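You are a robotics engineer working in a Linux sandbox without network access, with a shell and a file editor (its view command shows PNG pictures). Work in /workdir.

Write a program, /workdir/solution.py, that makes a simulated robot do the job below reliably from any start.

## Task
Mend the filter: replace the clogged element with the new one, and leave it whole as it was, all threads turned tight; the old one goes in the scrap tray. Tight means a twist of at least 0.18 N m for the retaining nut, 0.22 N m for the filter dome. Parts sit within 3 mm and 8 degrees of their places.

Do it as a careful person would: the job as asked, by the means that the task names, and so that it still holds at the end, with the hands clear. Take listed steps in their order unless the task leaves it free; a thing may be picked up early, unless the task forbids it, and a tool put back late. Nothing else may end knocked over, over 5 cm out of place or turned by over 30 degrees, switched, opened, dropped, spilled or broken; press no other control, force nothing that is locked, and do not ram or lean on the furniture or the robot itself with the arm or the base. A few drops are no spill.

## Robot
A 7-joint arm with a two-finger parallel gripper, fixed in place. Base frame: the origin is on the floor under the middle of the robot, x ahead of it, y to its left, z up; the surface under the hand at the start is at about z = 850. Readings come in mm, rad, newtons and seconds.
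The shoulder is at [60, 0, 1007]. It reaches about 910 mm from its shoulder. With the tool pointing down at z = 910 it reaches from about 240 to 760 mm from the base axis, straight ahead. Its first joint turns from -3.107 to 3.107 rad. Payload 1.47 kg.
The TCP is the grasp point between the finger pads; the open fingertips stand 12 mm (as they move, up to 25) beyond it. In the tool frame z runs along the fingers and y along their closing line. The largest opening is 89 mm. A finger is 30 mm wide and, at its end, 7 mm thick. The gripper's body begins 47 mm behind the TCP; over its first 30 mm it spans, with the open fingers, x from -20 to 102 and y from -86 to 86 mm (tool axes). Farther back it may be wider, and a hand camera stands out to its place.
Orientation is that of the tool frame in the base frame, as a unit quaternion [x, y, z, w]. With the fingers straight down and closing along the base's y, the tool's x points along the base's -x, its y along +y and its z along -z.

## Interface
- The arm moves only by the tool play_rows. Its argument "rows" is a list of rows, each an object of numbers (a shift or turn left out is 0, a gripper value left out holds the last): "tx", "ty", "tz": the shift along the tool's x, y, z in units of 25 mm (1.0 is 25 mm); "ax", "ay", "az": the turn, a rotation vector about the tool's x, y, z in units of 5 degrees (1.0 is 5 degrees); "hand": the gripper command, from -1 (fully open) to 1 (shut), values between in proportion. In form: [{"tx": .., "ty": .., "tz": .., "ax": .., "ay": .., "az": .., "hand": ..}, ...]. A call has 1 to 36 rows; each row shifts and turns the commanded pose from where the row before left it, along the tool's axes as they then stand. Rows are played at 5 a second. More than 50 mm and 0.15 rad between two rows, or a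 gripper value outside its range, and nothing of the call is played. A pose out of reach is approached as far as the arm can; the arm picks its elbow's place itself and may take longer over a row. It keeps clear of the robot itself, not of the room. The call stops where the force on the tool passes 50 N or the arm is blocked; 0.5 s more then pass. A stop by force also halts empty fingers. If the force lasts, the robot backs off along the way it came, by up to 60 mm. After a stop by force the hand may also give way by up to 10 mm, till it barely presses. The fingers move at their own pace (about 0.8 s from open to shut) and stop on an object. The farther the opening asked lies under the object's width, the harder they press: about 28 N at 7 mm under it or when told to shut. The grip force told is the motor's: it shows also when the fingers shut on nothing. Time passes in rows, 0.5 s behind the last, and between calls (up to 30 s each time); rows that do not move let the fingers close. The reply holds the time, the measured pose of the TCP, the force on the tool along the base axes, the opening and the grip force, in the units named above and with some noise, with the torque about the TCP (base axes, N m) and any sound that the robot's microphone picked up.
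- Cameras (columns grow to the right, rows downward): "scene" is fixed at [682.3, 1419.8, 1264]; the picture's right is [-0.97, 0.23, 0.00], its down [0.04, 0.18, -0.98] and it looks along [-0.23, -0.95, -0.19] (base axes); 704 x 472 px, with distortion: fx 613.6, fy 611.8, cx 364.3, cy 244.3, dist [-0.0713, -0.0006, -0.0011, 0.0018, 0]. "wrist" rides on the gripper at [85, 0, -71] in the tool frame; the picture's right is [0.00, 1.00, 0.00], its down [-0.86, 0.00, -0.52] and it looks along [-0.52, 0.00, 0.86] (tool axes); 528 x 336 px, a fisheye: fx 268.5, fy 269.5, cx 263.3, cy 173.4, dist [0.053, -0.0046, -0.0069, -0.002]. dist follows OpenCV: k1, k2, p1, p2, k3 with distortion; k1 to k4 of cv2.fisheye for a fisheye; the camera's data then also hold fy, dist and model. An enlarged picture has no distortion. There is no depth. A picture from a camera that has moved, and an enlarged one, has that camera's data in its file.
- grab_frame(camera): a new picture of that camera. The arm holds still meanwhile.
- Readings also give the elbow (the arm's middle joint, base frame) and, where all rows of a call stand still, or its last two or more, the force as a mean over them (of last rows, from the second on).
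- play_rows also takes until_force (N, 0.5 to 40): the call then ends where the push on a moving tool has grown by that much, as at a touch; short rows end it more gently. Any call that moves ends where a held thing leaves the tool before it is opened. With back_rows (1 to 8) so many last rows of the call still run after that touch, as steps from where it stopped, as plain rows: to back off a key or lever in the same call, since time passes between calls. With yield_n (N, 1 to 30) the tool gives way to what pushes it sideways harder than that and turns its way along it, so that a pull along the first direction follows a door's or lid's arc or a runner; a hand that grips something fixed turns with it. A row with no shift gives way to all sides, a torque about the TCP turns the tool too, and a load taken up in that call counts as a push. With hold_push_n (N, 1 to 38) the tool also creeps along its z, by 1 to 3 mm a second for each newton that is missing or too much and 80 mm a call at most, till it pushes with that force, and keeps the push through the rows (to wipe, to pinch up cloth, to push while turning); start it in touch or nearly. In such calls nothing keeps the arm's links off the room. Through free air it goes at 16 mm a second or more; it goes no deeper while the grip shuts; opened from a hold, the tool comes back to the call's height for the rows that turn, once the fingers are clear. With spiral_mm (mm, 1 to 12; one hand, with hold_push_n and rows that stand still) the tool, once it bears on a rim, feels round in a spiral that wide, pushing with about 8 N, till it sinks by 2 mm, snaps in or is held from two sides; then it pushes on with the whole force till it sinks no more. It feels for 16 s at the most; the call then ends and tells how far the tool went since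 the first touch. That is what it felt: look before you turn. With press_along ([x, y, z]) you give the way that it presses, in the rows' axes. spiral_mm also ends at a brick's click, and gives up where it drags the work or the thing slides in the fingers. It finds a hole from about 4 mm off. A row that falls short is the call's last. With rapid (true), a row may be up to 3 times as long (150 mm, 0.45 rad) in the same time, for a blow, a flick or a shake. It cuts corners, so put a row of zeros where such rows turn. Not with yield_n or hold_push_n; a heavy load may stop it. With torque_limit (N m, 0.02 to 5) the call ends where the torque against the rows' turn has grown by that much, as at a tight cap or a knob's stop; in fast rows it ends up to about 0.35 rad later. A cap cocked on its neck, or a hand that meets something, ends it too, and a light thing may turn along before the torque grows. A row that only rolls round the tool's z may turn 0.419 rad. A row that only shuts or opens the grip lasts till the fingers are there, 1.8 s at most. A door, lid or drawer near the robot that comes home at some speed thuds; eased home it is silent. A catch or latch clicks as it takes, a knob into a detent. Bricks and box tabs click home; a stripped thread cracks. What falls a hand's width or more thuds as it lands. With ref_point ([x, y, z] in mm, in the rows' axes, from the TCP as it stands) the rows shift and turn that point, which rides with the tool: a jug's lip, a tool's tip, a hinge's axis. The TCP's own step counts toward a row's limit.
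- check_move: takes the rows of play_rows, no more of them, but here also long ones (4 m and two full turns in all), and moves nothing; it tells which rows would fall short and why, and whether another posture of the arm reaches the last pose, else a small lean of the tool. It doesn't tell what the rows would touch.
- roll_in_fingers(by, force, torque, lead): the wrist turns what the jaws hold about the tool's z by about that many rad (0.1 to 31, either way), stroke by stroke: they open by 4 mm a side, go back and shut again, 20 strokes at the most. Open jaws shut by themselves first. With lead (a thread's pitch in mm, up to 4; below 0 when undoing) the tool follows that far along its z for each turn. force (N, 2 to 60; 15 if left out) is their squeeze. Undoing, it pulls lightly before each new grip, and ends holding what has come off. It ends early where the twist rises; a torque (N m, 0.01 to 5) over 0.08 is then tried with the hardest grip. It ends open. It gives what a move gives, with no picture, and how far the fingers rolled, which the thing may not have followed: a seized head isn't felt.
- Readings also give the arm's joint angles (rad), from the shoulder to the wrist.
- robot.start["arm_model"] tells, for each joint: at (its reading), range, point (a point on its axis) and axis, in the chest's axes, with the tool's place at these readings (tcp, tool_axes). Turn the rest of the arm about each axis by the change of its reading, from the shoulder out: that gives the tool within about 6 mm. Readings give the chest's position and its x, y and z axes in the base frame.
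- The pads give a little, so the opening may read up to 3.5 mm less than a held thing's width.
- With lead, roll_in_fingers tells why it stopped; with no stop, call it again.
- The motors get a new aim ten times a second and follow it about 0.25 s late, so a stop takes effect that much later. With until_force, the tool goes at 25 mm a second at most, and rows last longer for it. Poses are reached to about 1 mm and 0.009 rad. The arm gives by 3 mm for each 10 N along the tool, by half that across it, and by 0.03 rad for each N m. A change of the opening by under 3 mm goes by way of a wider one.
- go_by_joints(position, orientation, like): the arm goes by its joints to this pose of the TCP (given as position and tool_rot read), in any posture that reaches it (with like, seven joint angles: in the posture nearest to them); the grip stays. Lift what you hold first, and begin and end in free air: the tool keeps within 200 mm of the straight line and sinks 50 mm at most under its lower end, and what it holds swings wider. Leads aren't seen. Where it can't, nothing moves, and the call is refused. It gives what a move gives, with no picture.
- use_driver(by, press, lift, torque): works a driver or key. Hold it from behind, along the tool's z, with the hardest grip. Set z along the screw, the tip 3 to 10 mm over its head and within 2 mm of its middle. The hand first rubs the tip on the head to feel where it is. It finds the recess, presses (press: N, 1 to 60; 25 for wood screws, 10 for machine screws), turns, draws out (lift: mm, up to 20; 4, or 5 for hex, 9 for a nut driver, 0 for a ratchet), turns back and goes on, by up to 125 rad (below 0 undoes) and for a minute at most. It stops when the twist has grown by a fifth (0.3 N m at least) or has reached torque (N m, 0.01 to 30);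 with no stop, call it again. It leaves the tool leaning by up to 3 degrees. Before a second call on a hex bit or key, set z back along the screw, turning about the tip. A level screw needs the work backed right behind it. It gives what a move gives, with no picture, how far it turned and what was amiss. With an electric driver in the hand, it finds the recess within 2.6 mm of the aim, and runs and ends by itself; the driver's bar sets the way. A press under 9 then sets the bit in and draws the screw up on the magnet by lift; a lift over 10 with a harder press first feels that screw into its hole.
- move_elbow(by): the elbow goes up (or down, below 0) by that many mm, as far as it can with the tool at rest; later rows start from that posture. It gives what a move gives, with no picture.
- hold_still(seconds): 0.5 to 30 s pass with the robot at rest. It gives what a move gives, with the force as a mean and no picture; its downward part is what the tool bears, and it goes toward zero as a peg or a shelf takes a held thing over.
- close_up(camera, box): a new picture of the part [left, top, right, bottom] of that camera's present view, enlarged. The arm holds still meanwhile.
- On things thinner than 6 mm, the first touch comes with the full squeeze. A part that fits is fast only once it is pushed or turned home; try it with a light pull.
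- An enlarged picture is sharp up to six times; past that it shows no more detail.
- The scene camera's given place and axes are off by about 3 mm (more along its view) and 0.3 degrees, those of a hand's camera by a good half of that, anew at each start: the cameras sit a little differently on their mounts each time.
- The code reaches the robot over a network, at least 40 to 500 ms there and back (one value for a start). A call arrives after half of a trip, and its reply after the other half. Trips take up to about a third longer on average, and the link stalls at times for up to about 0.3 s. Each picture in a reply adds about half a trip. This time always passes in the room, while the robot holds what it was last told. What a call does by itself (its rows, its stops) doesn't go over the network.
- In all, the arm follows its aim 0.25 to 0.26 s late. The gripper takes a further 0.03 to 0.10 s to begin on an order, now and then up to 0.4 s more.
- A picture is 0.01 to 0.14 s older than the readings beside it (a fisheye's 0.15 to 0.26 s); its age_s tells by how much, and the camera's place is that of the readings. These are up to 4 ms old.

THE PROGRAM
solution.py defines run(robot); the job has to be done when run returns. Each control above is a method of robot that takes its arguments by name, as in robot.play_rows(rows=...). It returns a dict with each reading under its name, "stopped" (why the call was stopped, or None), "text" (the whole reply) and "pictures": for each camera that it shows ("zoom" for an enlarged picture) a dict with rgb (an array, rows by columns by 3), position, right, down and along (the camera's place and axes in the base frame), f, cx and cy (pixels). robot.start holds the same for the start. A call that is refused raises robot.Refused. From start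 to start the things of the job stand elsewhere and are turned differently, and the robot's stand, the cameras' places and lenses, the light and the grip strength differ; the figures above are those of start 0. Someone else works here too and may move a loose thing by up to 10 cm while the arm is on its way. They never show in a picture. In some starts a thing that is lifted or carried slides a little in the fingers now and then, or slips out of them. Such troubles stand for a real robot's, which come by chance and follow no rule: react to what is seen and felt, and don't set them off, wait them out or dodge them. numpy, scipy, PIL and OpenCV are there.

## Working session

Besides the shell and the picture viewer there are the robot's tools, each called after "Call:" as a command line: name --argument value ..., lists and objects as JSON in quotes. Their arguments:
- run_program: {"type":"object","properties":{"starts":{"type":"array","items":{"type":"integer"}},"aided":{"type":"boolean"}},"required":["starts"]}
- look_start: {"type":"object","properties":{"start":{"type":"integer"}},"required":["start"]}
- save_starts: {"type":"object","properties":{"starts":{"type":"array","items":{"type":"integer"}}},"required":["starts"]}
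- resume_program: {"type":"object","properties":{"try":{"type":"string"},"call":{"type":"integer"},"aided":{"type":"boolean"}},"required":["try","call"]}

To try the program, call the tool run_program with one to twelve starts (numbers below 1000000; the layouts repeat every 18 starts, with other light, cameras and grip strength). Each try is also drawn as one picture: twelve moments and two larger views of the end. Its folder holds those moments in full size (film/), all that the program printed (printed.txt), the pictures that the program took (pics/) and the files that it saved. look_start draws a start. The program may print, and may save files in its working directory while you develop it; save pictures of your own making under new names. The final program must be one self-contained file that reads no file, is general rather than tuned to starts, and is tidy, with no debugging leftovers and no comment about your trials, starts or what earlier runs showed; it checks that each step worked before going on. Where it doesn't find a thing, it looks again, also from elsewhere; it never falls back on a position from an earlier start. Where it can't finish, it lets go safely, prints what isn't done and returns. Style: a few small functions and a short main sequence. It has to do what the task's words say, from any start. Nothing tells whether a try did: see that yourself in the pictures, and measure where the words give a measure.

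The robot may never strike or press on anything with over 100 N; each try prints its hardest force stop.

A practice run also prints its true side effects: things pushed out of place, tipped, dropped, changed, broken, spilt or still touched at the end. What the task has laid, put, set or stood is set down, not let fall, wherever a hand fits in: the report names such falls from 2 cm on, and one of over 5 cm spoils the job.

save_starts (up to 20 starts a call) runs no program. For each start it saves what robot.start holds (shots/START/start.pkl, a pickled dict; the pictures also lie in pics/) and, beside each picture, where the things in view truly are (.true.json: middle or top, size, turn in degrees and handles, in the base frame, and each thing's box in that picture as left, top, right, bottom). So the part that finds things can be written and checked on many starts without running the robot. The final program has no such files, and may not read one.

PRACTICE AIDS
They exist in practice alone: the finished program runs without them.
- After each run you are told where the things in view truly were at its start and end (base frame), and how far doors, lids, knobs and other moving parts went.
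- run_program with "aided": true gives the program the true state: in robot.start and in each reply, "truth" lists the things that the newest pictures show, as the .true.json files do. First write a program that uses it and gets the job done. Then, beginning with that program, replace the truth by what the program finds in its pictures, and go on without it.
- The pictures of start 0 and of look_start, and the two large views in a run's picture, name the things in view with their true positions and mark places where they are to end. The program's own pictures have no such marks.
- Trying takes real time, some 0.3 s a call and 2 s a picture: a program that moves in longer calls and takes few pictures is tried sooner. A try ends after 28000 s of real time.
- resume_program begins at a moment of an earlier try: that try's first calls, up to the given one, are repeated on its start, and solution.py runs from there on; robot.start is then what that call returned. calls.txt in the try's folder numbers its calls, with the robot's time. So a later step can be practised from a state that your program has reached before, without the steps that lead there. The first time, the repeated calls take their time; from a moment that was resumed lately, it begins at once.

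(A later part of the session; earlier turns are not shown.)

Call:
run_program --starts '[16,1,10,15,0,11]' --aided true

```text
start 16: the program ran to its end; ended at 1111 s after 551 calls; force stops 0; side effects: none; picture: runs/054_start16/film.png
truly, at the start (base frame, mm): new element middle [446.0, 615.0, 870.0], turned -124.0 degrees; retaining nut middle [460.0, 431.0, 943.0], turned -135.0 degrees; filter dome middle [460.0, 431.0, 922.0], turned -135.0 degrees; clogged element middle [460.0, 431.0, 916.0], turned -135.0 degrees; vac scrap top [331.0, 487.0, 854.0], turned 79.0 degrees; scrap tray middle [331.0, 487.0, 864.0], turned 79.0 degrees
truly, at the end (base frame, mm): new element middle [459.0, 432.0, 916.0], turned -89.0 degrees; retaining nut middle [460.0, 431.0, 943.0], turned -69.0 degrees; filter dome middle [367.0, 322.0, 888.0], turned 18.0 degrees; clogged element middle [332.0, 488.0, 874.0], turned 69.0 degrees; vac scrap top [331.0, 487.0, 854.0], turned 79.0 degrees; scrap tray middle [331.0, 487.0, 864.0], turned 79.0 degrees; leaflet middle [691.0, 302.0, 983.0], turned -132.0 degrees
Trying again: harness toppled the old one.
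tip clogged 2 call 227 tilt [180]
tip retaini 2 call 353 tilt [90]
tip retaini 1 call 382 tilt [0]
Stopped: there is no room to turn the filter dome over. Not done: screw the dome on.

start 1: the program ran to its end; ended at 1271 s after 613 calls; force stops 0; side effects: none; picture: runs/054_start1/film.png
truly, at the start (base frame, mm): new element middle [513.0, 539.0, 870.0], turned 96.0 degrees; retaining nut middle [495.0, 325.0, 943.0], turned -135.0 degrees; filter dome middle [495.0, 325.0, 922.0], turned -135.0 degrees; clogged element middle [495.0, 325.0, 916.0], turned -135.0 degrees; vac scrap top [414.0, 216.0, 854.0], turned -135.0 degrees; scrap tray middle [414.0, 216.0, 864.0], turned -135.0 degrees
truly, at the end (base frame, mm): new element middle [495.0, 325.0, 916.0], turned 56.0 degrees; retaining nut middle [495.0, 325.0, 943.0], turned -97.0 degrees; filter dome middle [495.0, 325.0, 922.0], turned -64.0 degrees; clogged element middle [416.0, 218.0, 874.0], turned 13.0 degrees; vac scrap top [414.0, 216.0, 854.0], turned -135.0 degrees; scrap tray middle [414.0, 216.0, 864.0], turned -135.0 degrees; leaflet middle [642.0, 142.0, 983.0], turned -122.0 degrees
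Trying again: harness toppled the old one.
tip clogged 2 call 221 tilt [0]
harness: the retaining nut slipped out
tip filter  2 call 554 tilt [0]
The filter is mended.

start 10: the program ran to its end; ended at 1250 s after 582 calls; force stops 0; side effects: none; picture: runs/054_start10/film.png
truly, at the start (base frame, mm): new element middle [539.0, 516.0, 870.0], turned -41.0 degrees; retaining nut middle [495.0, 325.0, 943.0], turned -135.0 degrees; filter dome middle [495.0, 325.0, 922.0], turned -135.0 degrees; clogged element middle [495.0, 325.0, 916.0], turned -135.0 degrees; vac scrap top [349.0, 400.0, 854.0], turned 144.0 degrees; leaflet middle [672.0, 183.0, 983.0], turned -130.0 degrees; scrap tray middle [349.0, 400.0, 864.0], turned 144.0 degrees
truly, at the end (base frame, mm): new element middle [495.0, 326.0, 916.0], turned -46.0 degrees; retaining nut middle [495.0, 325.0, 943.0], turned -175.0 degrees; filter dome middle [495.0, 325.0, 922.0], turned -103.0 degrees; clogged element middle [349.0, 404.0, 874.0], turned -167.0 degrees; vac scrap top [349.0, 400.0, 854.0], turned 144.0 degrees; leaflet middle [672.0, 183.0, 983.0], turned -130.0 degrees; scrap tray middle [349.0, 400.0, 864.0], turned 144.0 degrees
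Trying again: harness toppled the old one.
tip clogged 2 call 212 tilt [0]
tip retaini 2 call 343 tilt [90]
tip retaini 1 call 372 tilt [0]
tip filter  2 call 525 tilt [0]
The filter is mended.

start 15: the program ran to its end; ended at 700 s after 380 calls; force stops 0; side effects: none; picture: runs/054_start15/film.png
truly, at the start (base frame, mm): new element middle [455.0, 461.0, 870.0], turned 79.0 degrees; retaining nut middle [566.0, 325.0, 943.0], turned -135.0 degrees; filter dome middle [566.0, 325.0, 922.0], turned -135.0 degrees; clogged element middle [566.0, 325.0, 916.0], turned -135.0 degrees; vac scrap top [484.0, 216.0, 854.0], turned -135.0 degrees; scrap tray middle [484.0, 216.0, 864.0], turned -135.0 degrees
truly, at the end (base frame, mm): new element middle [424.0, 438.0, 870.0], turned -145.0 degrees; retaining nut middle [611.0, 266.0, 857.0], turned 12.0 degrees; filter dome middle [478.0, 509.0, 888.0], turned -32.0 degrees; clogged element middle [475.0, 311.0, 866.0], turned 62.0 degrees; vac scrap top [484.0, 216.0, 854.0], turned -135.0 degrees; scrap tray middle [484.0, 216.0, 864.0], turned -135.0 degrees; leaflet middle [712.0, 163.0, 983.0], turned -133.0 degrees
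Trying again: harness toppled the old one.
Trying again: the fingers missed the clogged element.
Trying again: the fingers missed the clogged element.
Trying again: the fingers missed the clogged element.
Trying again: something is in the way of the toppled clogged element.
Stopped: the clogged element is lost or keeps slipping out. Not done: put the clogged element in the tray; fit the new element; screw the nut on; screw the dome on.

start 0: the program ran to its end; ended at 1103 s after 518 calls; force stops 0; side effects: none; picture: runs/054_start0/film.png
truly, at the start (base frame, mm): new element middle [459.0, 417.0, 870.0], turned 35.0 degrees; retaining nut middle [495.0, 325.0, 943.0], turned -135.0 degrees; filter dome middle [495.0, 325.0, 922.0], turned -135.0 degrees; clogged element middle [495.0, 325.0, 916.0], turned -135.0 degrees; vac scrap top [414.0, 216.0, 854.0], turned -135.0 degrees
truly, at the end (base frame, mm): new element middle [495.0, 326.0, 916.0], turned 78.0 degrees; retaining nut middle [495.0, 325.0, 943.0], turned 135.0 degrees; filter dome middle [353.0, 473.0, 878.0], turned -51.0 degrees; clogged element middle [413.0, 218.0, 874.0], turned 112.0 degrees; vac scrap top [414.0, 216.0, 854.0], turned -135.0 degrees; scrap tray middle [414.0, 216.0, 864.0], turned -135.0 degrees; leaflet middle [622.0, 150.0, 983.0], turned -143.0 degrees
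Trying again: harness toppled the old one.
tip clogged 2 call 214 tilt [0]
tip new ele 2 call 300 tilt [0]
tip retaini 2 call 367 tilt [90]
tip retaini 1 call 396 tilt [0]
Stopped: no posture reaches [350. 475. 872.]. Not done: screw the dome on.

start 11: the program ran to its end; ended at 1282 s after 630 calls; force stops 0; side effects: none; picture: runs/054_start11/film.png
truly, at the start (base frame, mm): new element middle [417.0, 391.0, 870.0], turned -18.0 degrees; retaining nut middle [389.0, 290.0, 943.0], turned -135.0 degrees; filter dome middle [389.0, 290.0, 922.0], turned -135.0 degrees; clogged element middle [389.0, 290.0, 916.0], turned -135.0 degrees; vac scrap top [308.0, 180.0, 854.0], turned -135.0 degrees; leaflet middle [558.0, 90.0, 983.0], turned -148.0 degrees; scrap tray middle [308.0, 180.0, 864.0], turned -135.0 degrees
truly, at the end (base frame, mm): new element middle [389.0, 289.0, 916.0], turned 88.0 degrees; retaining nut middle [389.0, 290.0, 943.0], turned 108.0 degrees; filter dome middle [389.0, 290.0, 922.0], turned -55.0 degrees; clogged element middle [308.0, 181.0, 874.0], turned 42.0 degrees; vac scrap top [308.0, 180.0, 854.0], turned -135.0 degrees; scrap tray middle [308.0, 180.0, 864.0], turned -135.0 degrees; leaflet middle [558.0, 90.0, 983.0], turned -148.0 degrees
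Trying again: harness toppled the old one.
tip clogged 2 call 218 tilt [0]
tip new ele 2 call 325 tilt [0]
tip retaini 2 call 398 tilt [90]
tip retaini 1 call 425 tilt [0]
tip filter  2 call 572 tilt [0]
The filter is mended.
```

```bash
cd /workdir/runs; grep -n -B1 "TRUTH leaflet" 054_start16/log.txt | cut -c1-150;  n=$(grep -n "TRUTH leaflet" 054_start16/log.txt | sed -n 2p | cut -d: -f1); sed -n "$((n-14)),$((n))p" 054_start16/log.txt | grep -v TRUTH | cut -c1-150; echo; grep -B9 "^Stopped" 054_start16/log.txt | cut -c1-200; grep -B3 "^Stopped" 054_start0/log.txt | cut -c1-200
```

```text
7-#2 play5 {'until_force': 6} t7.2 [378.0, 227.2, 1223.2] y180 l[0 0] F[0.2, 0.0, 0.1] T-0.01 o0.0 g20.8 j7 -2.51 sw -0.02 room 445 
8:      TRUTH leaflet [652.0, 329.0, 983.0] tilt 0
--
203-      TRUTH clogged element [462.0, 190.0, 996.0] tilt 0
204:      TRUTH leaflet [654.0, 321.0, 983.0] tilt 0
--
534-#335 play33 {'until_force': 4} t690.7 [449.9, 215.0, 943.9] y-47 l[-333  348] F[0.4, 0.0, -0.4] T0.02 o53.2 g0.1 j7 0.90 sw 0.03 room 306 stopped 
535:      TRUTH leaflet [659.0, 315.0, 983.0] tilt 0
536-#336 play17 {'until_force': 4} t694.8 [448.3, 217.4, 880.3] y-47 l[-328  346] F[0.4, -0.2, 0.3] T-0.02 o53.2 g0.2 j7 0.82 sw 0.04 room 296 
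537:      TRUTH leaflet [661.0, 314.0, 983.0] tilt 0
--
764-      TRUTH filter dome [500.0, 179.0, 1012.0] tilt 0
765:      TRUTH leaflet [662.0, 310.0, 983.0] tilt 0
--
768-      TRUTH filter dome [499.0, 178.0, 1022.0] tilt 24
769:      TRUTH leaflet [669.0, 298.0, 983.0] tilt 0
--
771-      TRUTH filter dome [500.0, 179.0, 1024.0] tilt 49
772:      TRUTH leaflet [674.0, 283.0, 983.0] tilt 0
--
774-      TRUTH filter dome [500.0, 178.0, 908.0] tilt 48
775:      TRUTH leaflet [676.0, 285.0, 983.0] tilt 0
--
779-#499 play8  t1006.8 [507.3, 164.7, 1018.1] y113 l[-295  693] F[0.3, -0.8, 0.0] T0.0 o78.1 g0.0 j7 -2.15 sw -0.01 room 341 
780:      TRUTH leaflet [676.0, 289.0, 983.0] tilt 0
781-#500 play3  t1008.0 [506.2, 165.3, 1035.5] y113 l[-295  693] F[-0.3, -0.2, 0.0] T0.0 o78.1 g0.0 j7 -2.13 sw -0.01 room 341 
782:      TRUTH leaflet [676.0, 293.0, 983.0] tilt 0
783-#501 go_b0  t1009.4 [503.9, 170.9, 1038.4] y111 l[-251  329] F[-0.1, -0.4, -0.4] T-0.02 o78.1 g0.1 j7 -1.84 sw -0.01 room 323 
784:      TRUTH leaflet [678.0, 298.0, 983.0] tilt 0
--
813-#521 play33 {'until_force': 4} t1043.4 [517.0, 136.6, 887.0] y-60 l[ 195 -337] F[-0.1, 0.3, -0.2] T-0.05 o78.1 g0.0 j7 1.83 sw 0.02 room 279 
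814:      TRUTH leaflet [691.0, 302.0, 983.0] tilt 0
#144 play20 {'until_force': 4} t291.4 [459.1, 431.1, 929.0] y47 l[2 1] F[-0.7, -0.4, 0.4] T-0.01 o48.0 g0.1 j7 -0.01 sw 0.01 room 171 
#145 play1  t293.2 [459.2, 431.2, 929.2] y47 l[2 1] F[-0.22, -0.14, 0.04] T-0.01 o31.3 g27.5 j7 -0.01 sw 0.01 room 171 
#146 play21 {'until_force': 12} t298.0 [459.0, 430.9, 1009.6] y47 l[2 1] F[0.0, 0.2, -0.5] T0.01 o31.3 g27.8 j7 -0.01 sw 0.01 room 172 
== room_to_lean clogged element
  -> room_to_lean clogged element (array([461.35, 191.41]), np.float64(-0.9211789004524253))
#147 play12  t307.2 [456.2, 428.1, 1169.5] y47 l[10 13] F[-0.3, 0.7, -0.7] T0.01 o31.3 g27.6 j7 0.16 sw 2.28 room 188 
== detour
  -> detour 1
#148 go_b0  t310.6 [449.8, 398.2, 1122.4] y13 l[ 176 -137] F[-0.5, 0.2, -0.3] T-0.01 o31.3 g27.2 j7 0.76 sw -0.19 room 165 
#149 go_b0  t312.4 [461.6, 190.6, 1009.0] y-53 l[-2  1] F[0.5, -0.2, -0.7] T0.01 o31.3 g27.4 j7 1.36 sw 0.02 room 280 

#543 go_b0  t1095.9 [381.9, 309.7, 1028.2] y-37 l[ 229 -338] F[0.9, -0.3, -0.7] T-0.02 o52.7 g27.8 j7 1.74 sw 0.00 room 121 
      TRUTH filter dome [373.0, 313.0, 1003.0] tilt 41
#544 go_b0  t1097.5 [376.3, 314.5, 1025.0] y-39 l[ 589 -471] F[0.6, -0.8, -0.2] T0.0 o52.7 g27.9 j7 2.10 sw 0.00 room 39 
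      TRUTH filter dome [379.0, 313.0, 999.0] tilt 15
== set_down filter dome
#545 play23 {'until_force': 4} t1102.7 [377.1, 313.9, 920.7] y-39 l[ 586 -467] F[0.1, 0.1, 1.3] T0.03 o52.7 g27.9 j7 2.30 sw -0.05 room 45 stopped in row 23: the force on the tool changed by as much a
      TRUTH filter dome [379.0, 312.0, 894.0] tilt 15
#546 play3 {'until_force': 4} t1103.9 [377.0, 313.9, 920.7] y-39 l[ 586 -467] F[-0.1, 0.2, 0.7] T0.0 o52.7 g27.5 j7 2.30 sw -0.05 room 44 stopped in row 3: the force on the tool changed by as much as 
  -> set_down filter dome False
Stopped: there is no room to turn the filter dome over. Not done: screw the dome on.
  -> spy filter dome (array([350.18, 475.4 ]), np.float64(4.1887902047863905))
== tip filter dome [350.18 475.4 ] [-0.5, 0.85] {'turns': array([3.17])} truth [([353.0, 473.0, 878.0], 92)]
#517 play2  t1100.4 [376.6, 490.6, 1013.7] y-168 l[-2 -2] F[-1.2, 0.6, -0.5] T-0.02 o78.0 g0.0 j7 -2.01 sw -0.67 room 113 
Stopped: no posture reaches [350. 475. 872.]. Not done: screw the dome on.
```

```bash
cd /workdir/src; ls -la; wc -l [a-e]_*.py; cat build.sh; cat e_job.py
```

```text
total 112
drwxr-xr-x 2 agent agent  4096 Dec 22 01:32 .
drwxr-xr-x 8 agent agent  4096 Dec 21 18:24 ..
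-rw-r--r-- 1 agent agent  3370 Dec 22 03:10 a_head.py
-rw-r--r-- 1 agent agent  9441 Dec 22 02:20 b_see.py
-rwxr-xr-x 1 agent agent   193 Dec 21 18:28 build.sh
-rw-r--r-- 1 agent agent  8724 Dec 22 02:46 c_arm.py
-rw-r--r-- 1 agent agent  8777 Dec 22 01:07 d_move.py
-rw-r--r-- 1 agent agent  4877 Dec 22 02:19 dbg.py
-rw-r--r-- 1 agent agent 26987 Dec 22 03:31 e_job.py
-rw-r--r-- 1 agent agent   253 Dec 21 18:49 ed.py
-rw-r--r-- 1 agent agent   324 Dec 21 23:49 x_dump.py
-rw-r--r-- 1 agent agent  1017 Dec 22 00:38 x_flip.py
-rw-r--r-- 1 agent agent   291 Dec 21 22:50 x_init.py
-rw-r--r-- 1 agent agent   842 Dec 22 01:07 x_stress.py
-rw-r--r-- 1 agent agent  1228 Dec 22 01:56 x_topple.py
   92 a_head.py
  172 b_see.py
  140 c_arm.py
  182 d_move.py
  542 e_job.py
 1128 total
#!/bin/sh
cd /workdir/src
cat a_head.py b_see.py c_arm.py d_move.py e_job.py "$@" > ../solution.py
python -c "import ast;ast.parse(open('/workdir/solution.py').read())" && wc -l ../solution.py


# ---------------------------------------------------------------- finding things

def find_post(arm, scene):
    """Place the post from two sides or more; where it is not ahead of the camera, look behind."""
    xy = grid(arm.position, 570, 3.0)
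    weights = (1 + cv2.dilate(post_score(scene, xy, 3.0), np.ones((3, 3)))) * (distance(xy, arm.position) > 65)
    votes = post_score(arm.first[2], xy, 3.0)
    spot, sureness = peak(xy, votes * weights)
    if sureness < 0.7:
        arm.glide(arm.pads - arm.rotation.apply([60, 0, 0]), until_force=6)
        turns = -np.sign(arm.posture[6]) * np.array([1.8, 1.4])
    elif distance(spot, arm.position) > 100:
        turns = [-0.9 * np.sign(arm.rotation.inv().apply(point(spot - arm.position[:2], 0))[1])]
    else:
        turns = []
    for turn in turns:
        arm.jump(np.clip(arm.posture + turn * np.eye(7)[6], *arm.body.limits))
        votes += post_score(arm.look(), xy, 3.0) * (distance(xy, arm.position) > 65)
    spot, sureness = peak(xy, votes * weights)
    arm.post = [Pillar(*spot, 30)] if sureness > 0.6 else []


def find_filter(arm, scene):
    """The filter's rough place: from the start's pictures, confirmed by two sights of its nut from high above."""
    xy, shoulder = grid((400, 0), 700, 4.0), arm.body.shoulder[:2]
    votes = sum(np.sqrt(cv2.dilate(filter_score(view, xy), np.ones((5, 5)))) for view in (scene, arm.first[2]))
    votes *= (distance(xy, shoulder) > 250) & (distance(xy, shoulder) < 720)
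    for step in arm.body.ease(arm.posture, arm.post + arm.body.STAND):
        arm.jump(step)
    arm.rise(HIGH)
    sights = []
    for attempt in range(10):
        foot = point(peak(xy, votes)[0], NUT.seat)
        perch = shoulder + (foot[:2] - shoulder) * min(0.9, 540 / distance(foot, shoulder))
        ways = arm.ways(point(perch, HIGH), turns=[-2.2, -1.4, 1.4, 2.2])
        arm.go(ways[attempt % len(ways)][1])
        view = arm.look(foot + NUT.height * UP, 75)
        spot, fit = fit_rings(view, NUT, foot, 48, 0.3)
        if fit > 0.35 and any(distance(spot, seen) < 7 and distance(view.eye, eye) > 40 for seen, eye in sights):
            return spot
        votes += np.sqrt(cv2.dilate(filter_score(arm.look(), xy), np.ones((3, 3))))
        if fit > 0.35:
            sights.append((spot, view.eye))
        else:
            votes *= 1 - 0.4 * (distance(xy, foot) < 45)
    raise Failed("the filter is not to be seen")


def calibrate(arm, axis):
    """Sight the nut from several sides and heights: this gives both its axis and the camera's error."""
    top, sights = NUT.seat + NUT.height, []

    def misses(guess):
        out = [guess[2:5] / 15, guess[5:] / 0.03]
        for rotation, eye, ray in sights:
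            eye, ray = eye + rotation.apply(guess[2:5]), ray + np.cross(rotation.apply(guess[5:]), ray)
            out.append((eye + ray * (top - eye[2]) / ray[2])[:2] - guess[:2])
        return np.concatenate(out)

    for spread in 1.0, 0.7:
        for height, turn in (110, 2.1), (110, 0), (110, -2.1), (35, -2.6), (35, -0.9), (35, 0.9), (35, 2.6):
            arm.go(arm.ways(point(axis, top + height), turns=[turn * spread])[0][1])
            view = arm.look(point(axis, top), 32)
            seen, fit = fit_rings(view, NUT, point(axis, NUT.seat), 10)
            if fit > 0.25:
                sights.append((arm.rotation, view.eye, point(seen, top) - view.eye))
        guess = np.r_[axis, np.zeros(6)]
        for loss in "linear", "soft_l1", "cauchy":
            guess = least_squares(misses, guess, loss=loss, f_scale=0.4, x_scale=[1] * 5 + [0.005] * 3).x
        if (np.linalg.norm(misses(guess)[6:].reshape(-1, 2), axis=1) < 0.7).sum() >= 5:
            arm.mount = guess[2:]
            return guess[:2]
    raise Failed("the filter's axis cannot be made out")


class Bench:
    """Where the filter, the tray and the loose parts are, and where the bench is bare."""

    def __init__(self, arm):
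        self.arm = arm
        self.places, self.votes = {NEW: None}, {}
        self.axis = self.xy = self.tray = self.bare = self.covered = None
        self.once_bare = False

    def explore(self):
        arm = self.arm
        scene = View(arm.robot.start["pictures"]["scene"])
        arm.open(0)
        find_post(arm, scene)
        rough = find_filter(arm, scene)
        arm.open(89)
        self.axis = calibrate(arm, rough)
        self.xy = grid(self.axis, 380, 2.5)
        self.survey(again=False)
        if self.places[NEW] is not None:
            self.once_bare |= distance(self.xy, self.places[NEW]) < 35

    def survey(self, again=True):
        """Look all round from over the filter; when looking again, from other sides and heights."""
        arm, views = self.arm, []
        arm.rise(CLEAR)
        shift, height = (random.uniform(-0.55, 0.55), random.uniform(175, 215)) if again else (0, 210)
        for turn in np.sign(arm.posture[6] + 1e-6) * np.array([-2.2, -0.75, 0.75, 2.2]):
            arm.go(arm.ways(point(self.axis, BENCH + height), turns=[turn + shift])[0][1])
            views.append(arm.look())
        self.bare = np.any([bare_bench(view, self.xy, self.axis) for view in views], 0)
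        self.tray = fit_tray(views, self.axis, 380)
        on_bench = ramp(cv2.blur(self.bare.astype(np.float32), (41, 41)), 0.5) * (distance(self.xy, self.axis) > 48)
        self.once_bare |= self.bare
        strays = ramp(gap_to(self.bare | ~self.once_bare), 20) / 2
        for part in self.places:
            votes = sum(part_score(view, part, self.axis, 380) for view in views)
            spot, sureness = peak(self.xy, votes * on_bench)
            self.places[part] = spot if sureness > 0.45 else None
            self.votes[part] = (votes + strays) * on_bench
        depth = gap_to(self.bare)
        self.covered = (depth > 22) & (depth < 130) & (distance(self.xy, self.axis) > 80)
        if self.tray is not None:
            self.covered &= distance(self.xy, self.tray) > 75
        cells = self.covered & (np.indices(depth.shape) % 6 == 0).all(0)
        arm.tall = [Pillar(*spot, 8, BENCH + min(2.6 * d, 240)) for spot, d in zip(self.xy[cells], depth[cells])]

    def likely_places(self, part):
        """Where a part of this kind seemed to stand in the last survey, or something had come to lie."""
        votes = self.votes[part] * ramp(360 - distance(self.xy, self.axis), 160)
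        votes *= distance(self.xy, self.arm.body.shoulder) < REACH + 100
        for other, spot in self.places.items():
            if other is not part and spot is not None:
                votes *= distance(self.xy, spot) > other.width / 2 + 12
        for _ in range(6):
            spot, sureness = peak(self.xy, votes)
            if sureness > 0.2:
                yield spot
            votes *= distance(self.xy, spot) > 40

    def is_open(self, spot):
        """Whether a part could lie at this spot, and what is seen there is no picture on the leaflet."""
        return not peak(self.covered & (gap_to(self.once_bare) > 15), -distance(self.xy, spot))[0]

    def things(self, other_than=None):
        """Pillars over all that stands on the bench."""
        parts = {part: spot for part, spot in self.places.items() if spot is not None}
        things = [Pillar(*self.axis, 45, BENCH + 40), Pillar(*self.axis, 20, BENCH + 102)]
        things += [pillar for pillar in self.arm.tall if all(distance(pillar, spot) > 45 for spot in parts.values())]
        if self.tray is not None:
            things.append(Pillar(*self.tray, 68, BENCH + TRAY_RIM))
        return things + [Pillar(*spot, part.width / 2, BENCH + part.height) for part, spot in parts.items()
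                         if part is not other_than]

    def free_spot(self, taken):
        """A bare place near the filter, away from other things and easy to reach."""
        shoulder = self.arm.body.shoulder[:2]
        reach = distance(self.xy, shoulder)
        wants = [(gap_to(~self.bare), 60, 12), (gap_to(self.covered), 140, 25), (reach, 380, 30), (-reach, -620, 30)]
        wants += [(distance(self.xy, spot), 110, 20) for spot in [*self.places.values(), *taken] if spot is not None]
        for post in self.arm.post:
            bearing = self.arm.body.bearing
            aside = (bearing(self.xy) - bearing(np.array(post))) * np.sign(bearing(self.axis) - bearing(np.array(post)))
            wants.append((aside * distance(post, shoulder), 140, 18))
        cost = sum((np.clip(wanted - gap, 0, None) / tolerance) ** 2 for gap, wanted, tolerance in wants)
        return peak(self.xy, -cost - distance(self.xy, self.axis) / 60 - 1000 * (reach > REACH))[0]

    def room_to_lean(self, part, lean):
        """The bare spot, and the yaw there, that leave the hand the most room both upright and leaning so far."""
        body = self.arm.body
        outline = cv2.convexHull(self.xy[self.bare].astype(np.float32))
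        leaflet = [pillar for pillar in self.arm.tall if cv2.pointPolygonTest(outline, pillar[:2], False) > 0]
        obstacles = np.array([thing._replace(top=HIGH) if thing in leaflet else thing for thing in self.things(part)]
                             + [post._replace(radius=50) for post in self.arm.post])
        free = gap_to(~self.bare) * (distance(self.xy, self.axis) < 260) * (distance(self.xy, body.shoulder) < REACH)
        spots = random.choice(self.xy[free >= min(18 + part.height / 2, 0.7 * free.max())], 1000)
        yaws, rooms = body.bearing(spots) + random.uniform(-2.4, 2.4, len(spots)), []
        for tilt, height in (0, BENCH + 15), (lean, BENCH + 15), (lean, CLEAR + 15):
            rotations = attitude(yaws, tilt)
            places = np.insert(spots, 2, height, 1) - rotations.apply(PAD * UP)
            postures, reached = body.inverse(places, rotations.as_matrix(), 0 * yaws)
            reached &= postures[:, 5] > 0.15
            rooms.append(np.where(reached, [body.rooms(q, obstacles).min() for q in postures], -99))
        best = np.min(rooms, 0).argmax()
        return spots[best], yaws[best]


# ---------------------------------------------------------------- handling

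class Job:
    """Taking parts off the filter and putting them on."""

    def __init__(self, arm):
        self.arm, self.bench = arm, Bench(arm)
        self.lean = self.hold = 0.0         # of the present grip: the tool's lean, the pads' height over the foot
        self.offset = np.zeros(3)           # from the pads to the held part's foot, in the tool frame
        self.strokes = {}                   # how many strokes each part took to come off

    def hover(self, foot, leans=None, **options):
        """Carry the held part to over a place; returns the tool's attitude there."""
        self.arm.rise(CARRY + self.hold)
        places = [point(foot, CARRY + self.hold), foot + self.hold * UP]
        rotation, q = self.arm.ways(places, leans or [self.lean], **options)[0]
        self.arm.go(q)
        return rotation

    def let_go(self, part):
        self.arm.open(part.width + 16)
        self.arm.glide(self.arm.pads + (part.height - self.hold + 15) * UP, step=8)
        self.arm.rise(CLEAR)

    def set_down(self, part, foot, rotation):
        """Lower the held part till it stands, and let go; False where it does not come to rest at that height."""
        arm = self.arm
        if arm.feel(foot + (self.hold + 15) * UP, rotation, step=5):
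            self.hold = min(arm.pads[2] - foot[2], part.height + 10)        # it may have slid: expect that next time
        elif arm.feel(foot + (min(part.hold, self.hold) - 8) * UP, rotation):
            self.let_go(part)
            return True
        return False

    def park(self, part):
        """Stand the held part on a free spot."""
        bench, taken = self.bench, []
        for _ in range(4):
            bench.places[part] = None
            spot = bench.free_spot(taken)
            rotation = self.hover(point(spot, BENCH), things=bench.things())
            if is_free(self.arm.look(), spot) and self.set_down(part, point(spot, BENCH), rotation):
                bench.places[part] = spot
                return
            taken.append(spot)
        raise Failed(f"there is no place for the {part.name}")

    def scrap(self, part):
        """Stand the held part in the tray."""
        arm, bench = self.arm, self.bench
        for _ in range(6):
            if bench.tray is None:
                bench.survey()
                continue
            aim = bench.tray
            rotation = self.hover(point(aim, BENCH + 4), things=arm.tall)
            spot = bench.tray = fit_tray([arm.look()], aim, 200)
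            if spot is not None and distance(spot, aim) < 20 and self.set_down(part, point(spot, BENCH + 4), rotation):
                bench.tray = fit_tray([arm.look()], spot, 200)
                if bench.tray is None or distance(bench.tray, spot) > 35:
                    raise Dropped(f"the tray is no longer under the {part.name}")
                bench.places.pop(part, None)
                return
        raise Failed("the scrap tray cannot be made out")

    def fetch(self, part):
        """Find the part on the bench and lift it; False where it is not on the bench."""
        arm, bench = self.arm, self.bench
        for attempt in range(4):
            if attempt or bench.places.get(part) is None:
                bench.places[part] = None
                bench.survey()
                if not any(self.stand_up(part, spot) for spot in bench.likely_places(part)):
                    return False
            foot = point(bench.places[part], BENCH)
            arm.open(part.width + 24)
            places = [point(foot, CARRY + part.hold + 3), foot + part.hold * UP]
            for rotation, q in arm.ways(places, LEANS, things=bench.things(part))[:2]:
                arm.go(q)
                if self.pick(part, foot, rotation):
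                    return True
                arm.rise(CLEAR)
        raise Failed(f"the {part.name} cannot be picked up")

    def spy(self, part, spot):
        """Look closely round a spot: the part's middle, and how it rests; None for both where it is not there.

        It rests "upright", "upside down", or on its side, and then the heading of its top is given.
        """
        arm = self.arm
        q = arm.ways(point(spot, CLEAR), LEANS, things=self.bench.things())[0][1]
        if arm.body.rooms(q, arm.tall).min() < -10:
            return None, None
        arm.go(q)
        view = arm.look(point(spot, BENCH + 15), 50 + part.height / 2)
        axis, standing = fit_rings(view, part, point(spot, BENCH), 45, 0.3)
        middle, heading, lying = fit_lying(view, part, spot, 45)
        if standing > max(0.4, lying) and has_colour(view, part, axis[None, None]):
            return axis, "upside down" if part is NUT and is_upside_down(view, axis) else "upright"
        if lying > (0.18 if part is DOME else 0.35) and self.bench.is_open(middle):
            return middle, heading
        return None, None

    def stand_up(self, part, spot):
        """See that the part near a spot is upright, making room and turning it over; False where it is not there."""
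        places, top_faces = self.bench.places, None
        for _ in range(8):
            self.arm.open(part.width + 24)
            places[part], rest = self.spy(part, spot)
            if rest in ("upright", None):
                return rest is not None
            spot = places[part]
            near = [other for other, place in places.items()
                    if other is not part and place is not None and distance(place, spot) < 75]
            if near and self.fetch(near[0]):
                self.park(near[0])
            elif rest == "upside down":
                spot, top_faces = self.tip(part, spot, [-0.5, 0.85])
            else:
                yaws = np.array([rest] if part is DOME else [rest, rest + np.pi])
                if part is NUT and top_faces is not None:
                    yaws = yaws[np.cos(yaws - top_faces) >= 0]
                leans = [0.85] if part is NUT else [-0.5, 0.85]
                spot, top_faces = self.tip(part, spot, leans, turns=yaws - self.arm.body.bearing(spot))
        raise Failed(f"the {part.name} does not stay upright")

    def tip(self, part, spot, leans, **options):
        """Give a part a quarter turn; returns its new spot, and the yaw that what was its underside now faces.

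        It is gripped across and set down with the tool leaning forward. Where it needs more of a turn than that
        to fall the right way, it is first gripped anew with the tool leaning back.
        """
        arm, bench = self.arm, self.bench
        self.hold = part.width / 2 - 5
        rotation = self.hover(point(spot, BENCH), LEANS[:3], things=bench.things(part), **options)
        for lean in leans:
            arm.open(part.width + 24)
            if not arm.approach(point(spot, BENCH + max(self.hold, lowest_hold(lean_of(rotation)))), rotation):
                raise Dropped(f"something is in the way of the toppled {part.name}")
            arm.grip(part)
            self.swing(part, spot, yaw_of(rotation), max(lean_of(rotation), 0.0))
            spot, yaw = bench.room_to_lean(part, lean)
            self.swing(part, spot, yaw, 0.0)
            if not self.set_down(part, point(spot, BENCH), self.swing(part, spot, yaw, max(lean, 0.0))):
                raise Failed(f"there is no room to turn the {part.name} over")
            bench.places[part] = spot
            rotation = self.swing(part, spot, yaw, min(lean, 0.0))
        return spot, yaw

    def swing(self, part, spot, yaw, lean):
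        """Hover over a spot with the tool at this yaw and lean, for a part that lies or, leaning far, stands."""
        self.lean, self.hold = lean, max(part.hold if lean > 0.5 else part.width / 2 - 5, lowest_hold(lean))
        return self.hover(point(spot, BENCH), turns=[yaw - self.arm.body.bearing(spot)])

    def sight(self, part, foot, reach):
        """Where the part's foot is, near the place expected; None where it is not seen there."""
        view = self.arm.look(foot + part.height / 2 * UP, 0.8 * part.width + 2 * reach)
        xy, fit = fit_rings(view, part, foot, reach)
        if fit > 0.28 and (foot[2] > BENCH or has_colour(view, part, xy[None, None])):
            return point(xy, foot[2])

    def pick(self, part, foot, rotation):
        """Look, go down to just over the part, look again and grip it."""
        arm = self.arm
        self.lean = lean_of(rotation)
        self.hold = max(part.hold, lowest_hold(self.lean))
        for reach, height in (14, part.height + 14), (6, self.hold):
            foot = self.sight(part, foot, reach)
            if foot is None or not arm.approach(foot + height * UP, rotation):
                return False
        arm.grip(part)
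        self.offset = arm.rotation.inv().apply(foot - arm.pads) * [1, 0, 1]
        return True

    def reach_around(self, part, **options):
        """Put the open fingers around a part on the filter."""
        arm, pads = self.arm, point(self.bench.axis, part.seat + part.hold)
        self.lean, self.hold = 0.0, part.hold
        arm.rise(CLEAR)
        arm.open(part.width + 16)
        rotation, q = arm.ways([point(pads, CLEAR), pads], **options)[0]
        arm.go(q)
        if not arm.approach(pads, rotation, 0.7):
            raise Failed(f"something is in the way of the {part.name}")

    def regrip(self, part, raised, wrist):
        """Let go, roll the last joint back to an angle, and grip the part where it stands over its seat."""
        arm = self.arm
        arm.open(part.width + 12)
        arm.roll(wrist - arm.posture[6])
        upright = attitude(yaw_of(arm.rotation))
        arm.settle(point(self.bench.axis, part.seat + part.hold + raised), upright, 0.9)
        arm.grip(part)

    def unscrew(self, part):
        """Undo the part stroke by stroke till a light pull lifts it."""
        arm, lead = self.arm, part.pitch * STROKE / (2 * np.pi)
        self.reach_around(part, turns=[-WRIST], swing=-0.5)
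        free = arm.weigh()
        arm.grip(part)
        for stroke in range(1, 16):
            if arm.roll(-STROKE, push=-lead - 0.5, torque_limit=1.5):
                raise Failed(f"the {part.name} does not turn")
            if arm.weigh(lift=2.0) > free - 2.5 and not arm.feel(arm.pads + 8 * UP, arm.rotation):
                self.strokes.setdefault(part, stroke)
                return
            self.regrip(part, lead * stroke, WRIST)
        raise Failed(f"the {part.name} does not come off")

    def take_off(self, part):
        if part.pitch:
            self.unscrew(part)
        else:
            self.reach_around(part, turns=[0.0])
            self.arm.grip(part)
        if self.arm.feel(point(self.arm.pads, CARRY + self.hold), self.arm.rotation, step=4, force=12):
            raise Failed(f"the {part.name} sticks")

    def put_on(self, part):
        """Lower the held part till it is seated or its thread holds it; False where it has slid or catches."""
        arm = self.arm
        if part.pitch and abs(self.lean) > 0.1:
            return False
        room_to_turn = {"turns": [WRIST], "swing": 0.5} if part.pitch else {}
        rotation = self.hover(point(self.bench.axis, part.seat), **room_to_turn)
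        expected = arm.pads + arm.rotation.apply(self.offset)
        seen = self.sight(part, expected, 7)
        if seen is None or distance(seen, expected) > 3:
            return False
        seated = point(self.bench.axis, part.seat) - rotation.apply(self.offset) - (seen - expected) / 2
        above = seated + (18 if part is DOME else STUD_TOP + 6 - part.seat) * UP
        entered = seated[2] + (9 if part.pitch else 4.5)
        for attempt in range(3):
            arm.approach(above, rotation, 0.7)
            free = arm.weigh()
            arm.feel(seated - 4 * UP, rotation)
            if attempt or arm.pads[2] > entered:
                arm.grope()
            if arm.pads[2] < entered and not part.pitch:
                return True
            if arm.pads[2] < entered:
                arm.roll(np.pi / 2, push=1.5, step=0.25, torque_limit=0.2)
                if arm.weigh(lift=4.5) < free - 3:
                    return True
            if arm.feel(point(arm.pads, above[2]), arm.rotation, force=8):
                return True
        return False

    def tighten(self, part):
        """Turn on in small steps till the wrist bears the part's twist."""
        borne = [0, 0]
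        for _ in range(18):
            self.arm.roll(0.035)
            borne.append(self.arm.reply["wrist_torque"][2])
            if np.mean(borne[-3:]) > part.twist:
                return True
        return False

    def screw_on(self, part):
        """Turn the part on stroke by stroke till it is tight."""
        arm, lead = self.arm, part.pitch * STROKE / (2 * np.pi)
        self.hold = part.hold
        for stroke in range(self.strokes[part] + 5):
            self.regrip(part, max(5.5 - lead * stroke, 0), -WRIST)
            if arm.roll(STROKE, push=lead + 0.7, step=0.25, torque_limit=0.2) and self.tighten(part):
                return
        raise Failed(f"the {part.name} does not come tight")

    def sits(self, part):
        """Whether the part is seen on its seat."""
        foot = point(self.bench.axis, part.seat)
        for _, q in self.arm.ways(point(foot, CLEAR + 10))[:3]:
            self.arm.go(q)
            seen = self.sight(part, foot, 7)
            if seen is not None and distance(seen, foot) < 2:
                return True
        return False

    def is_scrapped(self):
        """Whether the clogged element is seen in the tray."""
        spot = None if self.bench.tray is None else self.spy(OLD, self.bench.tray)[0]
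        return spot is not None and distance(spot, self.bench.tray) < 55

    def lose(self, part, trouble):
        """Take the hand clear after a slip or a miss; the part will have to be looked for."""
        print(f"Trying again: {trouble}.")
        self.arm.open(max(part.width + 24, self.arm.reply["opening"]))
        self.arm.rise(CLEAR)
        self.bench.places[part] = None

    def remove(self, part, put_away):
        """Take the part off and put it away; where it slips out, find it again."""
        on_filter = True
        for _ in range(5):
            try:
                if on_filter or not self.fetch(part):
                    self.take_off(part)
                return put_away(part)
            except Dropped as trouble:
                self.lose(part, trouble)
                on_filter = False
                if part is OLD and self.is_scrapped():
                    return self.bench.places.pop(OLD)
        raise Failed(f"the {part.name} is lost or keeps slipping out")

    def install(self, part):
        """Fetch the part, fit it and check its seat; where that fails, stand it on the bench and grip it anew."""
        for _ in range(7):
            try:
                if not self.fetch(part):
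                    if not part.pitch and self.sits(part):
                        return
                    self.take_off(part)
                elif self.put_on(part):
                    if part.pitch:
                        self.screw_on(part)
                    self.let_go(part)
                    self.bench.places.pop(part)
                    if self.sits(part):
                        return
                    self.take_off(part)
                self.park(part)
            except Dropped as trouble:
                self.lose(part, trouble)
        raise Failed(f"the {part.name} does not go on")

    def withdraw(self):
        """Set down whatever is still held, and take the hand clear."""
        arm, troubles = self.arm, (Failed, Dropped, self.arm.robot.Refused)
        with suppress(*troubles):
            if arm.held and arm.pads[2] > CARRY:
                self.park(arm.held)
        with suppress(*troubles):
            if arm.held and distance(arm.pads, self.bench.axis) > 10:
                arm.feel(point(arm.pads, BENCH), arm.rotation, step=5)
        with suppress(*troubles):
            if arm.held:
                self.let_go(arm.held)
            arm.rise(BENCH + 210)


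def run(robot):
    job = Job(Arm(robot))
    steps = [("find the filter and its parts", job.bench.explore),
             ("take the dome off", lambda: job.remove(DOME, job.park)),
             ("take the nut off", lambda: job.remove(NUT, job.park)),
             ("put the clogged element in the tray", lambda: job.remove(OLD, job.scrap)),
             ("fit the new element", lambda: job.install(NEW)),
             ("screw the nut on", lambda: job.install(NUT)),
             ("screw the dome on", lambda: job.install(DOME))]
    try:
        while steps:
            steps[0][1]()
            steps.pop(0)
        print("The filter is mended.")
    except (Failed, robot.Refused) as trouble:
        print(f"Stopped: {trouble}. Not done: {'; '.join(name for name, _ in steps)}.")
    job.withdraw()
```

```bash
cd /workdir/src; cat a_head.py d_move.py
```

```text
"""Mend the vacuum filter: dome off, nut off, element swapped, nut and dome on again and tight.

Lengths are in mm, angles in rad, twists in N m, places in the robot's base frame.
"""
from collections import namedtuple
from contextlib import suppress

import cv2
import numpy as np
from scipy.optimize import least_squares
from scipy.signal import fftconvolve
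from scipy.sparse.csgraph import dijkstra
from scipy.spatial.transform import Rotation

BENCH = 850.0
TRAY_RIM = 28.0
STUD_TOP = BENCH + 94
CARRY = BENCH + 125         # a held part's foot passes over the filter at this height, with room to slide
CLEAR = BENCH + 137         # the empty hand passes over the filter at this height
HIGH = BENCH + 305          # the hand passes over the leaflet at this height
REACH = 660.0               # parts are stood no farther than this from the shoulder
PAD = 16.0                  # the pads' working point lies this far beyond the TCP
WRIST = 2.2                 # a stroke begins with the last joint this far from its middle
STROKE = 2 * WRIST
LEANS = 0, 0.25, 0.4, 0.6   # the hand may lean so far to reach a part
UP = np.array([0.0, 0.0, 1.0])
random = np.random.default_rng(0)

# seat: height of the foot when fitted; hold: height of the pads over the foot; ribs: the heights between which
# it is ribbed; rings: circular edges as (radius, height over the foot); twist: what it is tightened to
Part = namedtuple("Part", "name width height seat hold ribs rings pitch twist")
DOME = Part("filter dome", 54, 76, BENCH + 34, 40, (0, 15), ((27, 16), (23.6, 15), (26.5, 73)), 2.0, 0.38)
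NUT = Part("retaining nut", 30, 15, BENCH + 86, 10, (0, 15), ((14.6, 15), (3.4, 15)), 1.0, 0.29)
OLD = Part("clogged element", 32, 40, BENCH + 46, 18, (3, 37), ((16, 40), (7.4, 40)), 0.0, 0.0)
NEW = OLD._replace(name="new element")

# an obstacle, as an upright cylinder
Pillar = namedtuple("Pillar", "x y radius top bottom", defaults=(3000, 0))


class Failed(Exception):
    """The job cannot go on."""


class Dropped(Exception):
    """The part is not, or no longer, in the fingers."""


def point(xy, z):
    return np.array([xy[0], xy[1], z], float)


def distance(a, b):
    return np.linalg.norm(np.asarray(a)[..., :2] - np.asarray(b)[..., :2], axis=-1)


def grid(centre, reach, step):
    offsets = np.arange(-round(reach / step), round(reach / step) + 1) * step
    return np.dstack(np.meshgrid(centre[0] + offsets, centre[1] + offsets, indexing="ij"))


def peak(xy, score):
    best = np.unravel_index(score.argmax(), score.shape)
    return xy[best], score[best]


def ramp(value, full):
    return np.nan_to_num(np.clip(value / full, 0, 1))


def gap_to(cells):
    """How far each cell of a 2.5 mm grid is from the nearest of the given ones."""
    return cv2.distanceTransform((~cells).astype(np.uint8), cv2.DIST_L2, 3) * 2.5


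def attitude(yaw, lean=0.0):
    """Fingers down, the camera's side toward yaw, the fingertips swung toward that side by lean."""
    return Rotation.from_euler("ZXY", np.stack(np.broadcast_arrays(yaw, np.pi, lean), -1))


def yaw_of(rotation):
    x, y, _ = rotation.apply([1, 0, 0])
    return np.arctan2(y, x)


def lean_of(rotation):
    return float(np.arcsin(rotation.apply([1, 0, 0])[2]))


def lowest_hold(lean):
    """The height of the pads at which the fingertips just clear the bench."""
    return 10 + 15 * abs(np.sin(lean))


# ---------------------------------------------------------------- moving

class Arm:
    """The robot, with what it holds, and the post and other tall things that it has to keep off."""

    def __init__(self, robot):
        self.robot, self.reply, self.body = robot, robot.start, Body(robot.start)
        self.post, self.tall = [], []
        self.hand = -1.0
        self.held = None
        self.mount = np.zeros(6)        # error of the hand camera's place and aim, in the tool frame
        self.first = self.position, self.rotation, View(robot.start["pictures"]["wrist"])

    @property
    def position(self):
        return np.array(self.reply["position"])

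    @property
    def rotation(self):
        return Rotation.from_quat(self.reply["tool_rot"])

    @property
    def posture(self):
        return np.array(self.reply["joint angles"])

    @property
    def pads(self):
        return self.position + self.rotation.apply(PAD * UP)

    def look(self, at=None, radius=40):
        """A view from the hand camera: all of it, or enlarged around a point."""
        if at is None:
            picture = self.robot.grab_frame(camera="wrist")["pictures"]["wrist"]
        else:
            position, rotation, view = self.first
            at = position + (rotation * self.rotation.inv()).apply(at - self.position)
            half = min(int(radius * view.picture["f"] / np.linalg.norm(at - view.eye)), 160)
            u, v = np.clip(view.pixels(at), half, np.array(view.tones.shape[1::-1]) - half).astype(int).tolist()
            box = [u - half, v - half, u + half, v + half]
            picture = self.robot.close_up(camera="wrist", box=box)["pictures"]["zoom"]
        return View(picture, self.rotation.apply(self.mount.reshape(2, 3)).ravel())

    def heed(self, reply):
        """Take in a reply; tell whether a touch or a twist ended the call."""
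        self.reply, why = reply, reply["stopped"] or ""
        if self.held and ("left the tool" in why or reply["opening"] < 9):
            part, self.held = self.held, None
            raise Dropped(f"the {part.name} slipped out")
        if "blocked" in why:
            raise Failed(why)
        return bool(why)

    def play(self, rows, **options):
        return self.heed(self.robot.play_rows(rows=[dict(row, hand=self.hand) for row in rows], **options))

    def glide(self, pads, rotation=None, step=15.0, **options):
        """Move the pads' working point in a straight line."""
        start, rotation = self.rotation, self.rotation if rotation is None else rotation
        shift = pads - rotation.apply(PAD * UP) - self.position
        turn = (start.inv() * rotation).as_rotvec()
        count = int(np.clip(np.ceil(max(np.linalg.norm(shift) / step, np.linalg.norm(turn) / 0.1)), 1, 35))
        rows = [np.r_[(start * Rotation.from_rotvec(turn * i / count)).inv().apply(shift) / 25, np.degrees(turn) / 5]
                for i in range(count)]
        names = "tx", "ty", "tz", "ax", "ay", "az"
        return self.play([dict(zip(names, (row / count).tolist())) for row in rows] + [{}], **options)

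    def settle(self, pads, rotation, within):
        """Work off what the last move left, in free air."""
        for _ in range(4):
            miss = (self.pads - pads) * [1, 1, 0.35]
            if np.linalg.norm(miss) < within and (self.rotation * rotation.inv()).magnitude() < 0.01:
                return
            self.glide(pads, rotation)

    def feel(self, pads, rotation, step=2.0, force=4):
        """Go gently toward a place; tell whether something is in the way."""
        for _ in range(6):
            before = self.position
            if not self.glide(pads, rotation, step, until_force=force):
                return False
            if np.linalg.norm(self.position - before) < 1.0:
                break
        return True

    def approach(self, pads, rotation, within=0.9):
        """Go gently and exactly to a place; tell whether it was reached."""
        if self.feel(pads, rotation, step=4):
            return False
        self.settle(pads, rotation, within)
        return True

    def rise(self, z):
        """Go straight up, unless the wrist is bent backward and has no room to."""
        if self.pads[2] < z - 3 and self.posture[5] > 0:
            self.glide(point(self.pads, z))

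    def roll(self, angle, push=0.0, step=0.4, **options):
        """Turn about the tool's axis, clockwise from above, after a push along it."""
        angle = np.clip(angle, *(0.95 * self.body.limits[:, 6] - self.posture[6]))
        count = int(abs(angle) / step) + 1
        rows = [{"tz": push / 25}] * bool(push) + [{"az": float(np.degrees(angle) / 5 / count)}] * count
        return self.play(rows + [{}], **options)

    def weigh(self, lift=0.0):
        """The mean upward force on the tool, after raising it by so much."""
        self.play([{"tz": -lift / 25}] + [{}] * 4)
        return self.reply.get("mean force", self.reply["force"])[2]

    def grope(self):
        """Feel round in a spiral, pressing straight down, till the held part sinks into place."""
        self.play([{}] * 3, hold_push_n=8, spiral_mm=4, press_along=self.rotation.inv().apply(-UP).tolist())

    def open(self, width):
        self.held, self.hand = None, float(np.clip(1 - 2 * width / 89, -1, 1))
        for _ in range(3):
            self.play([{}])
            if abs(self.reply["opening"] - width) < 4:
                return

    def grip(self, part):
        self.hand = 1.0
        self.play([{}])
        if abs(self.reply["opening"] - part.width) > 5:
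            raise Dropped(f"the fingers missed the {part.name}")
        self.held = part

    def jump(self, q, hop=1.2):
        """Go straight to a posture, by the joints."""
        hops = int(np.abs(q - self.posture)[:6].max() / hop) + 1
        for step in np.linspace(self.posture, q, hops + 1)[1:]:
            points, _, tool = self.body.forward(step)
            if self.heed(self.robot.go_by_joints(position=points[7].tolist(), like=step.tolist(),
                                                 orientation=Rotation.from_matrix(tool).as_quat().tolist())):
                raise Failed(self.reply["stopped"])

    def go(self, q):
        """Go to a posture, round the post where need be."""
        for attempt in range(24):
            try:
                for step in self.body.ease(self.posture, self.post + self.body.STAND):
                    self.jump(step)
                route = None if attempt % 2 else self.body.direct(self.posture, q, [self.post, self.tall])
                if not route:
                    self.rise(HIGH)
                    route = self.body.detour(self.posture, q, self.post)
                for step in route or []:
                    self.jump(step, 1.2 / (1 + attempt % 3))
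                if route:
                    return
            except self.robot.Refused:
                pass
        raise Failed("there is no clear way past the post")

    def ways(self, places, leans=(0.0,), turns=np.linspace(-2.75, 2.75, 15), things=(), swing=0.0):
        """Attitudes, each with its first posture, that bring the pads to all the places; the roomiest first.

        The elbow swings aside while the tool rolls, the more so the farther out it begins: room is kept for
        so much swing at the last place.
        """
        places, found = np.atleast_2d(places), []
        turn, swivel = (a.ravel() for a in np.meshgrid(turns, [0, -0.35, 0.35, -0.7, 0.7, -1.1, 1.1]))
        for lean in leans:
            rotations = attitude(self.body.bearing(places[0]) + turn, lean)
            solved = [self.body.inverse(place - rotations.apply(PAD * UP), rotations.as_matrix(), swivel + swung)
                      for place, swung in [(place, 0) for place in places] + [(places[-1], swing)] * bool(swing)]
            q, reached = np.array([s[0] for s in solved]), np.all([s[1] for s in solved], 0)
            to_post = self.body.rooms(q, self.post).min((0, 2))
            to_things = self.body.rooms(q[-1], things).min(1)
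            merit = (3 * np.minimum(to_things, 15) + np.minimum(to_post, 35) + 0.5 * np.minimum(to_post, 100)
                     - 80 * abs(lean) - (80 if swing else 15) * np.abs(swivel) - 3 * np.abs(q[0] - self.posture).sum(1))
            found += [(merit[i], turn[i], rotations[i], q[0, i]) for i in np.flatnonzero(reached & (to_post > 10))]
            if any(way[0] > 70 for way in found):
                break
        best = []
        for way in sorted(found, key=lambda way: -way[0]):
            if all(abs(way[1] - other[1]) > 0.7 for other in best):
                best.append(way)
        if not best:
            raise Failed(f"no posture reaches {places[-1].round()}")
        return [way[2:] for way in best]
```

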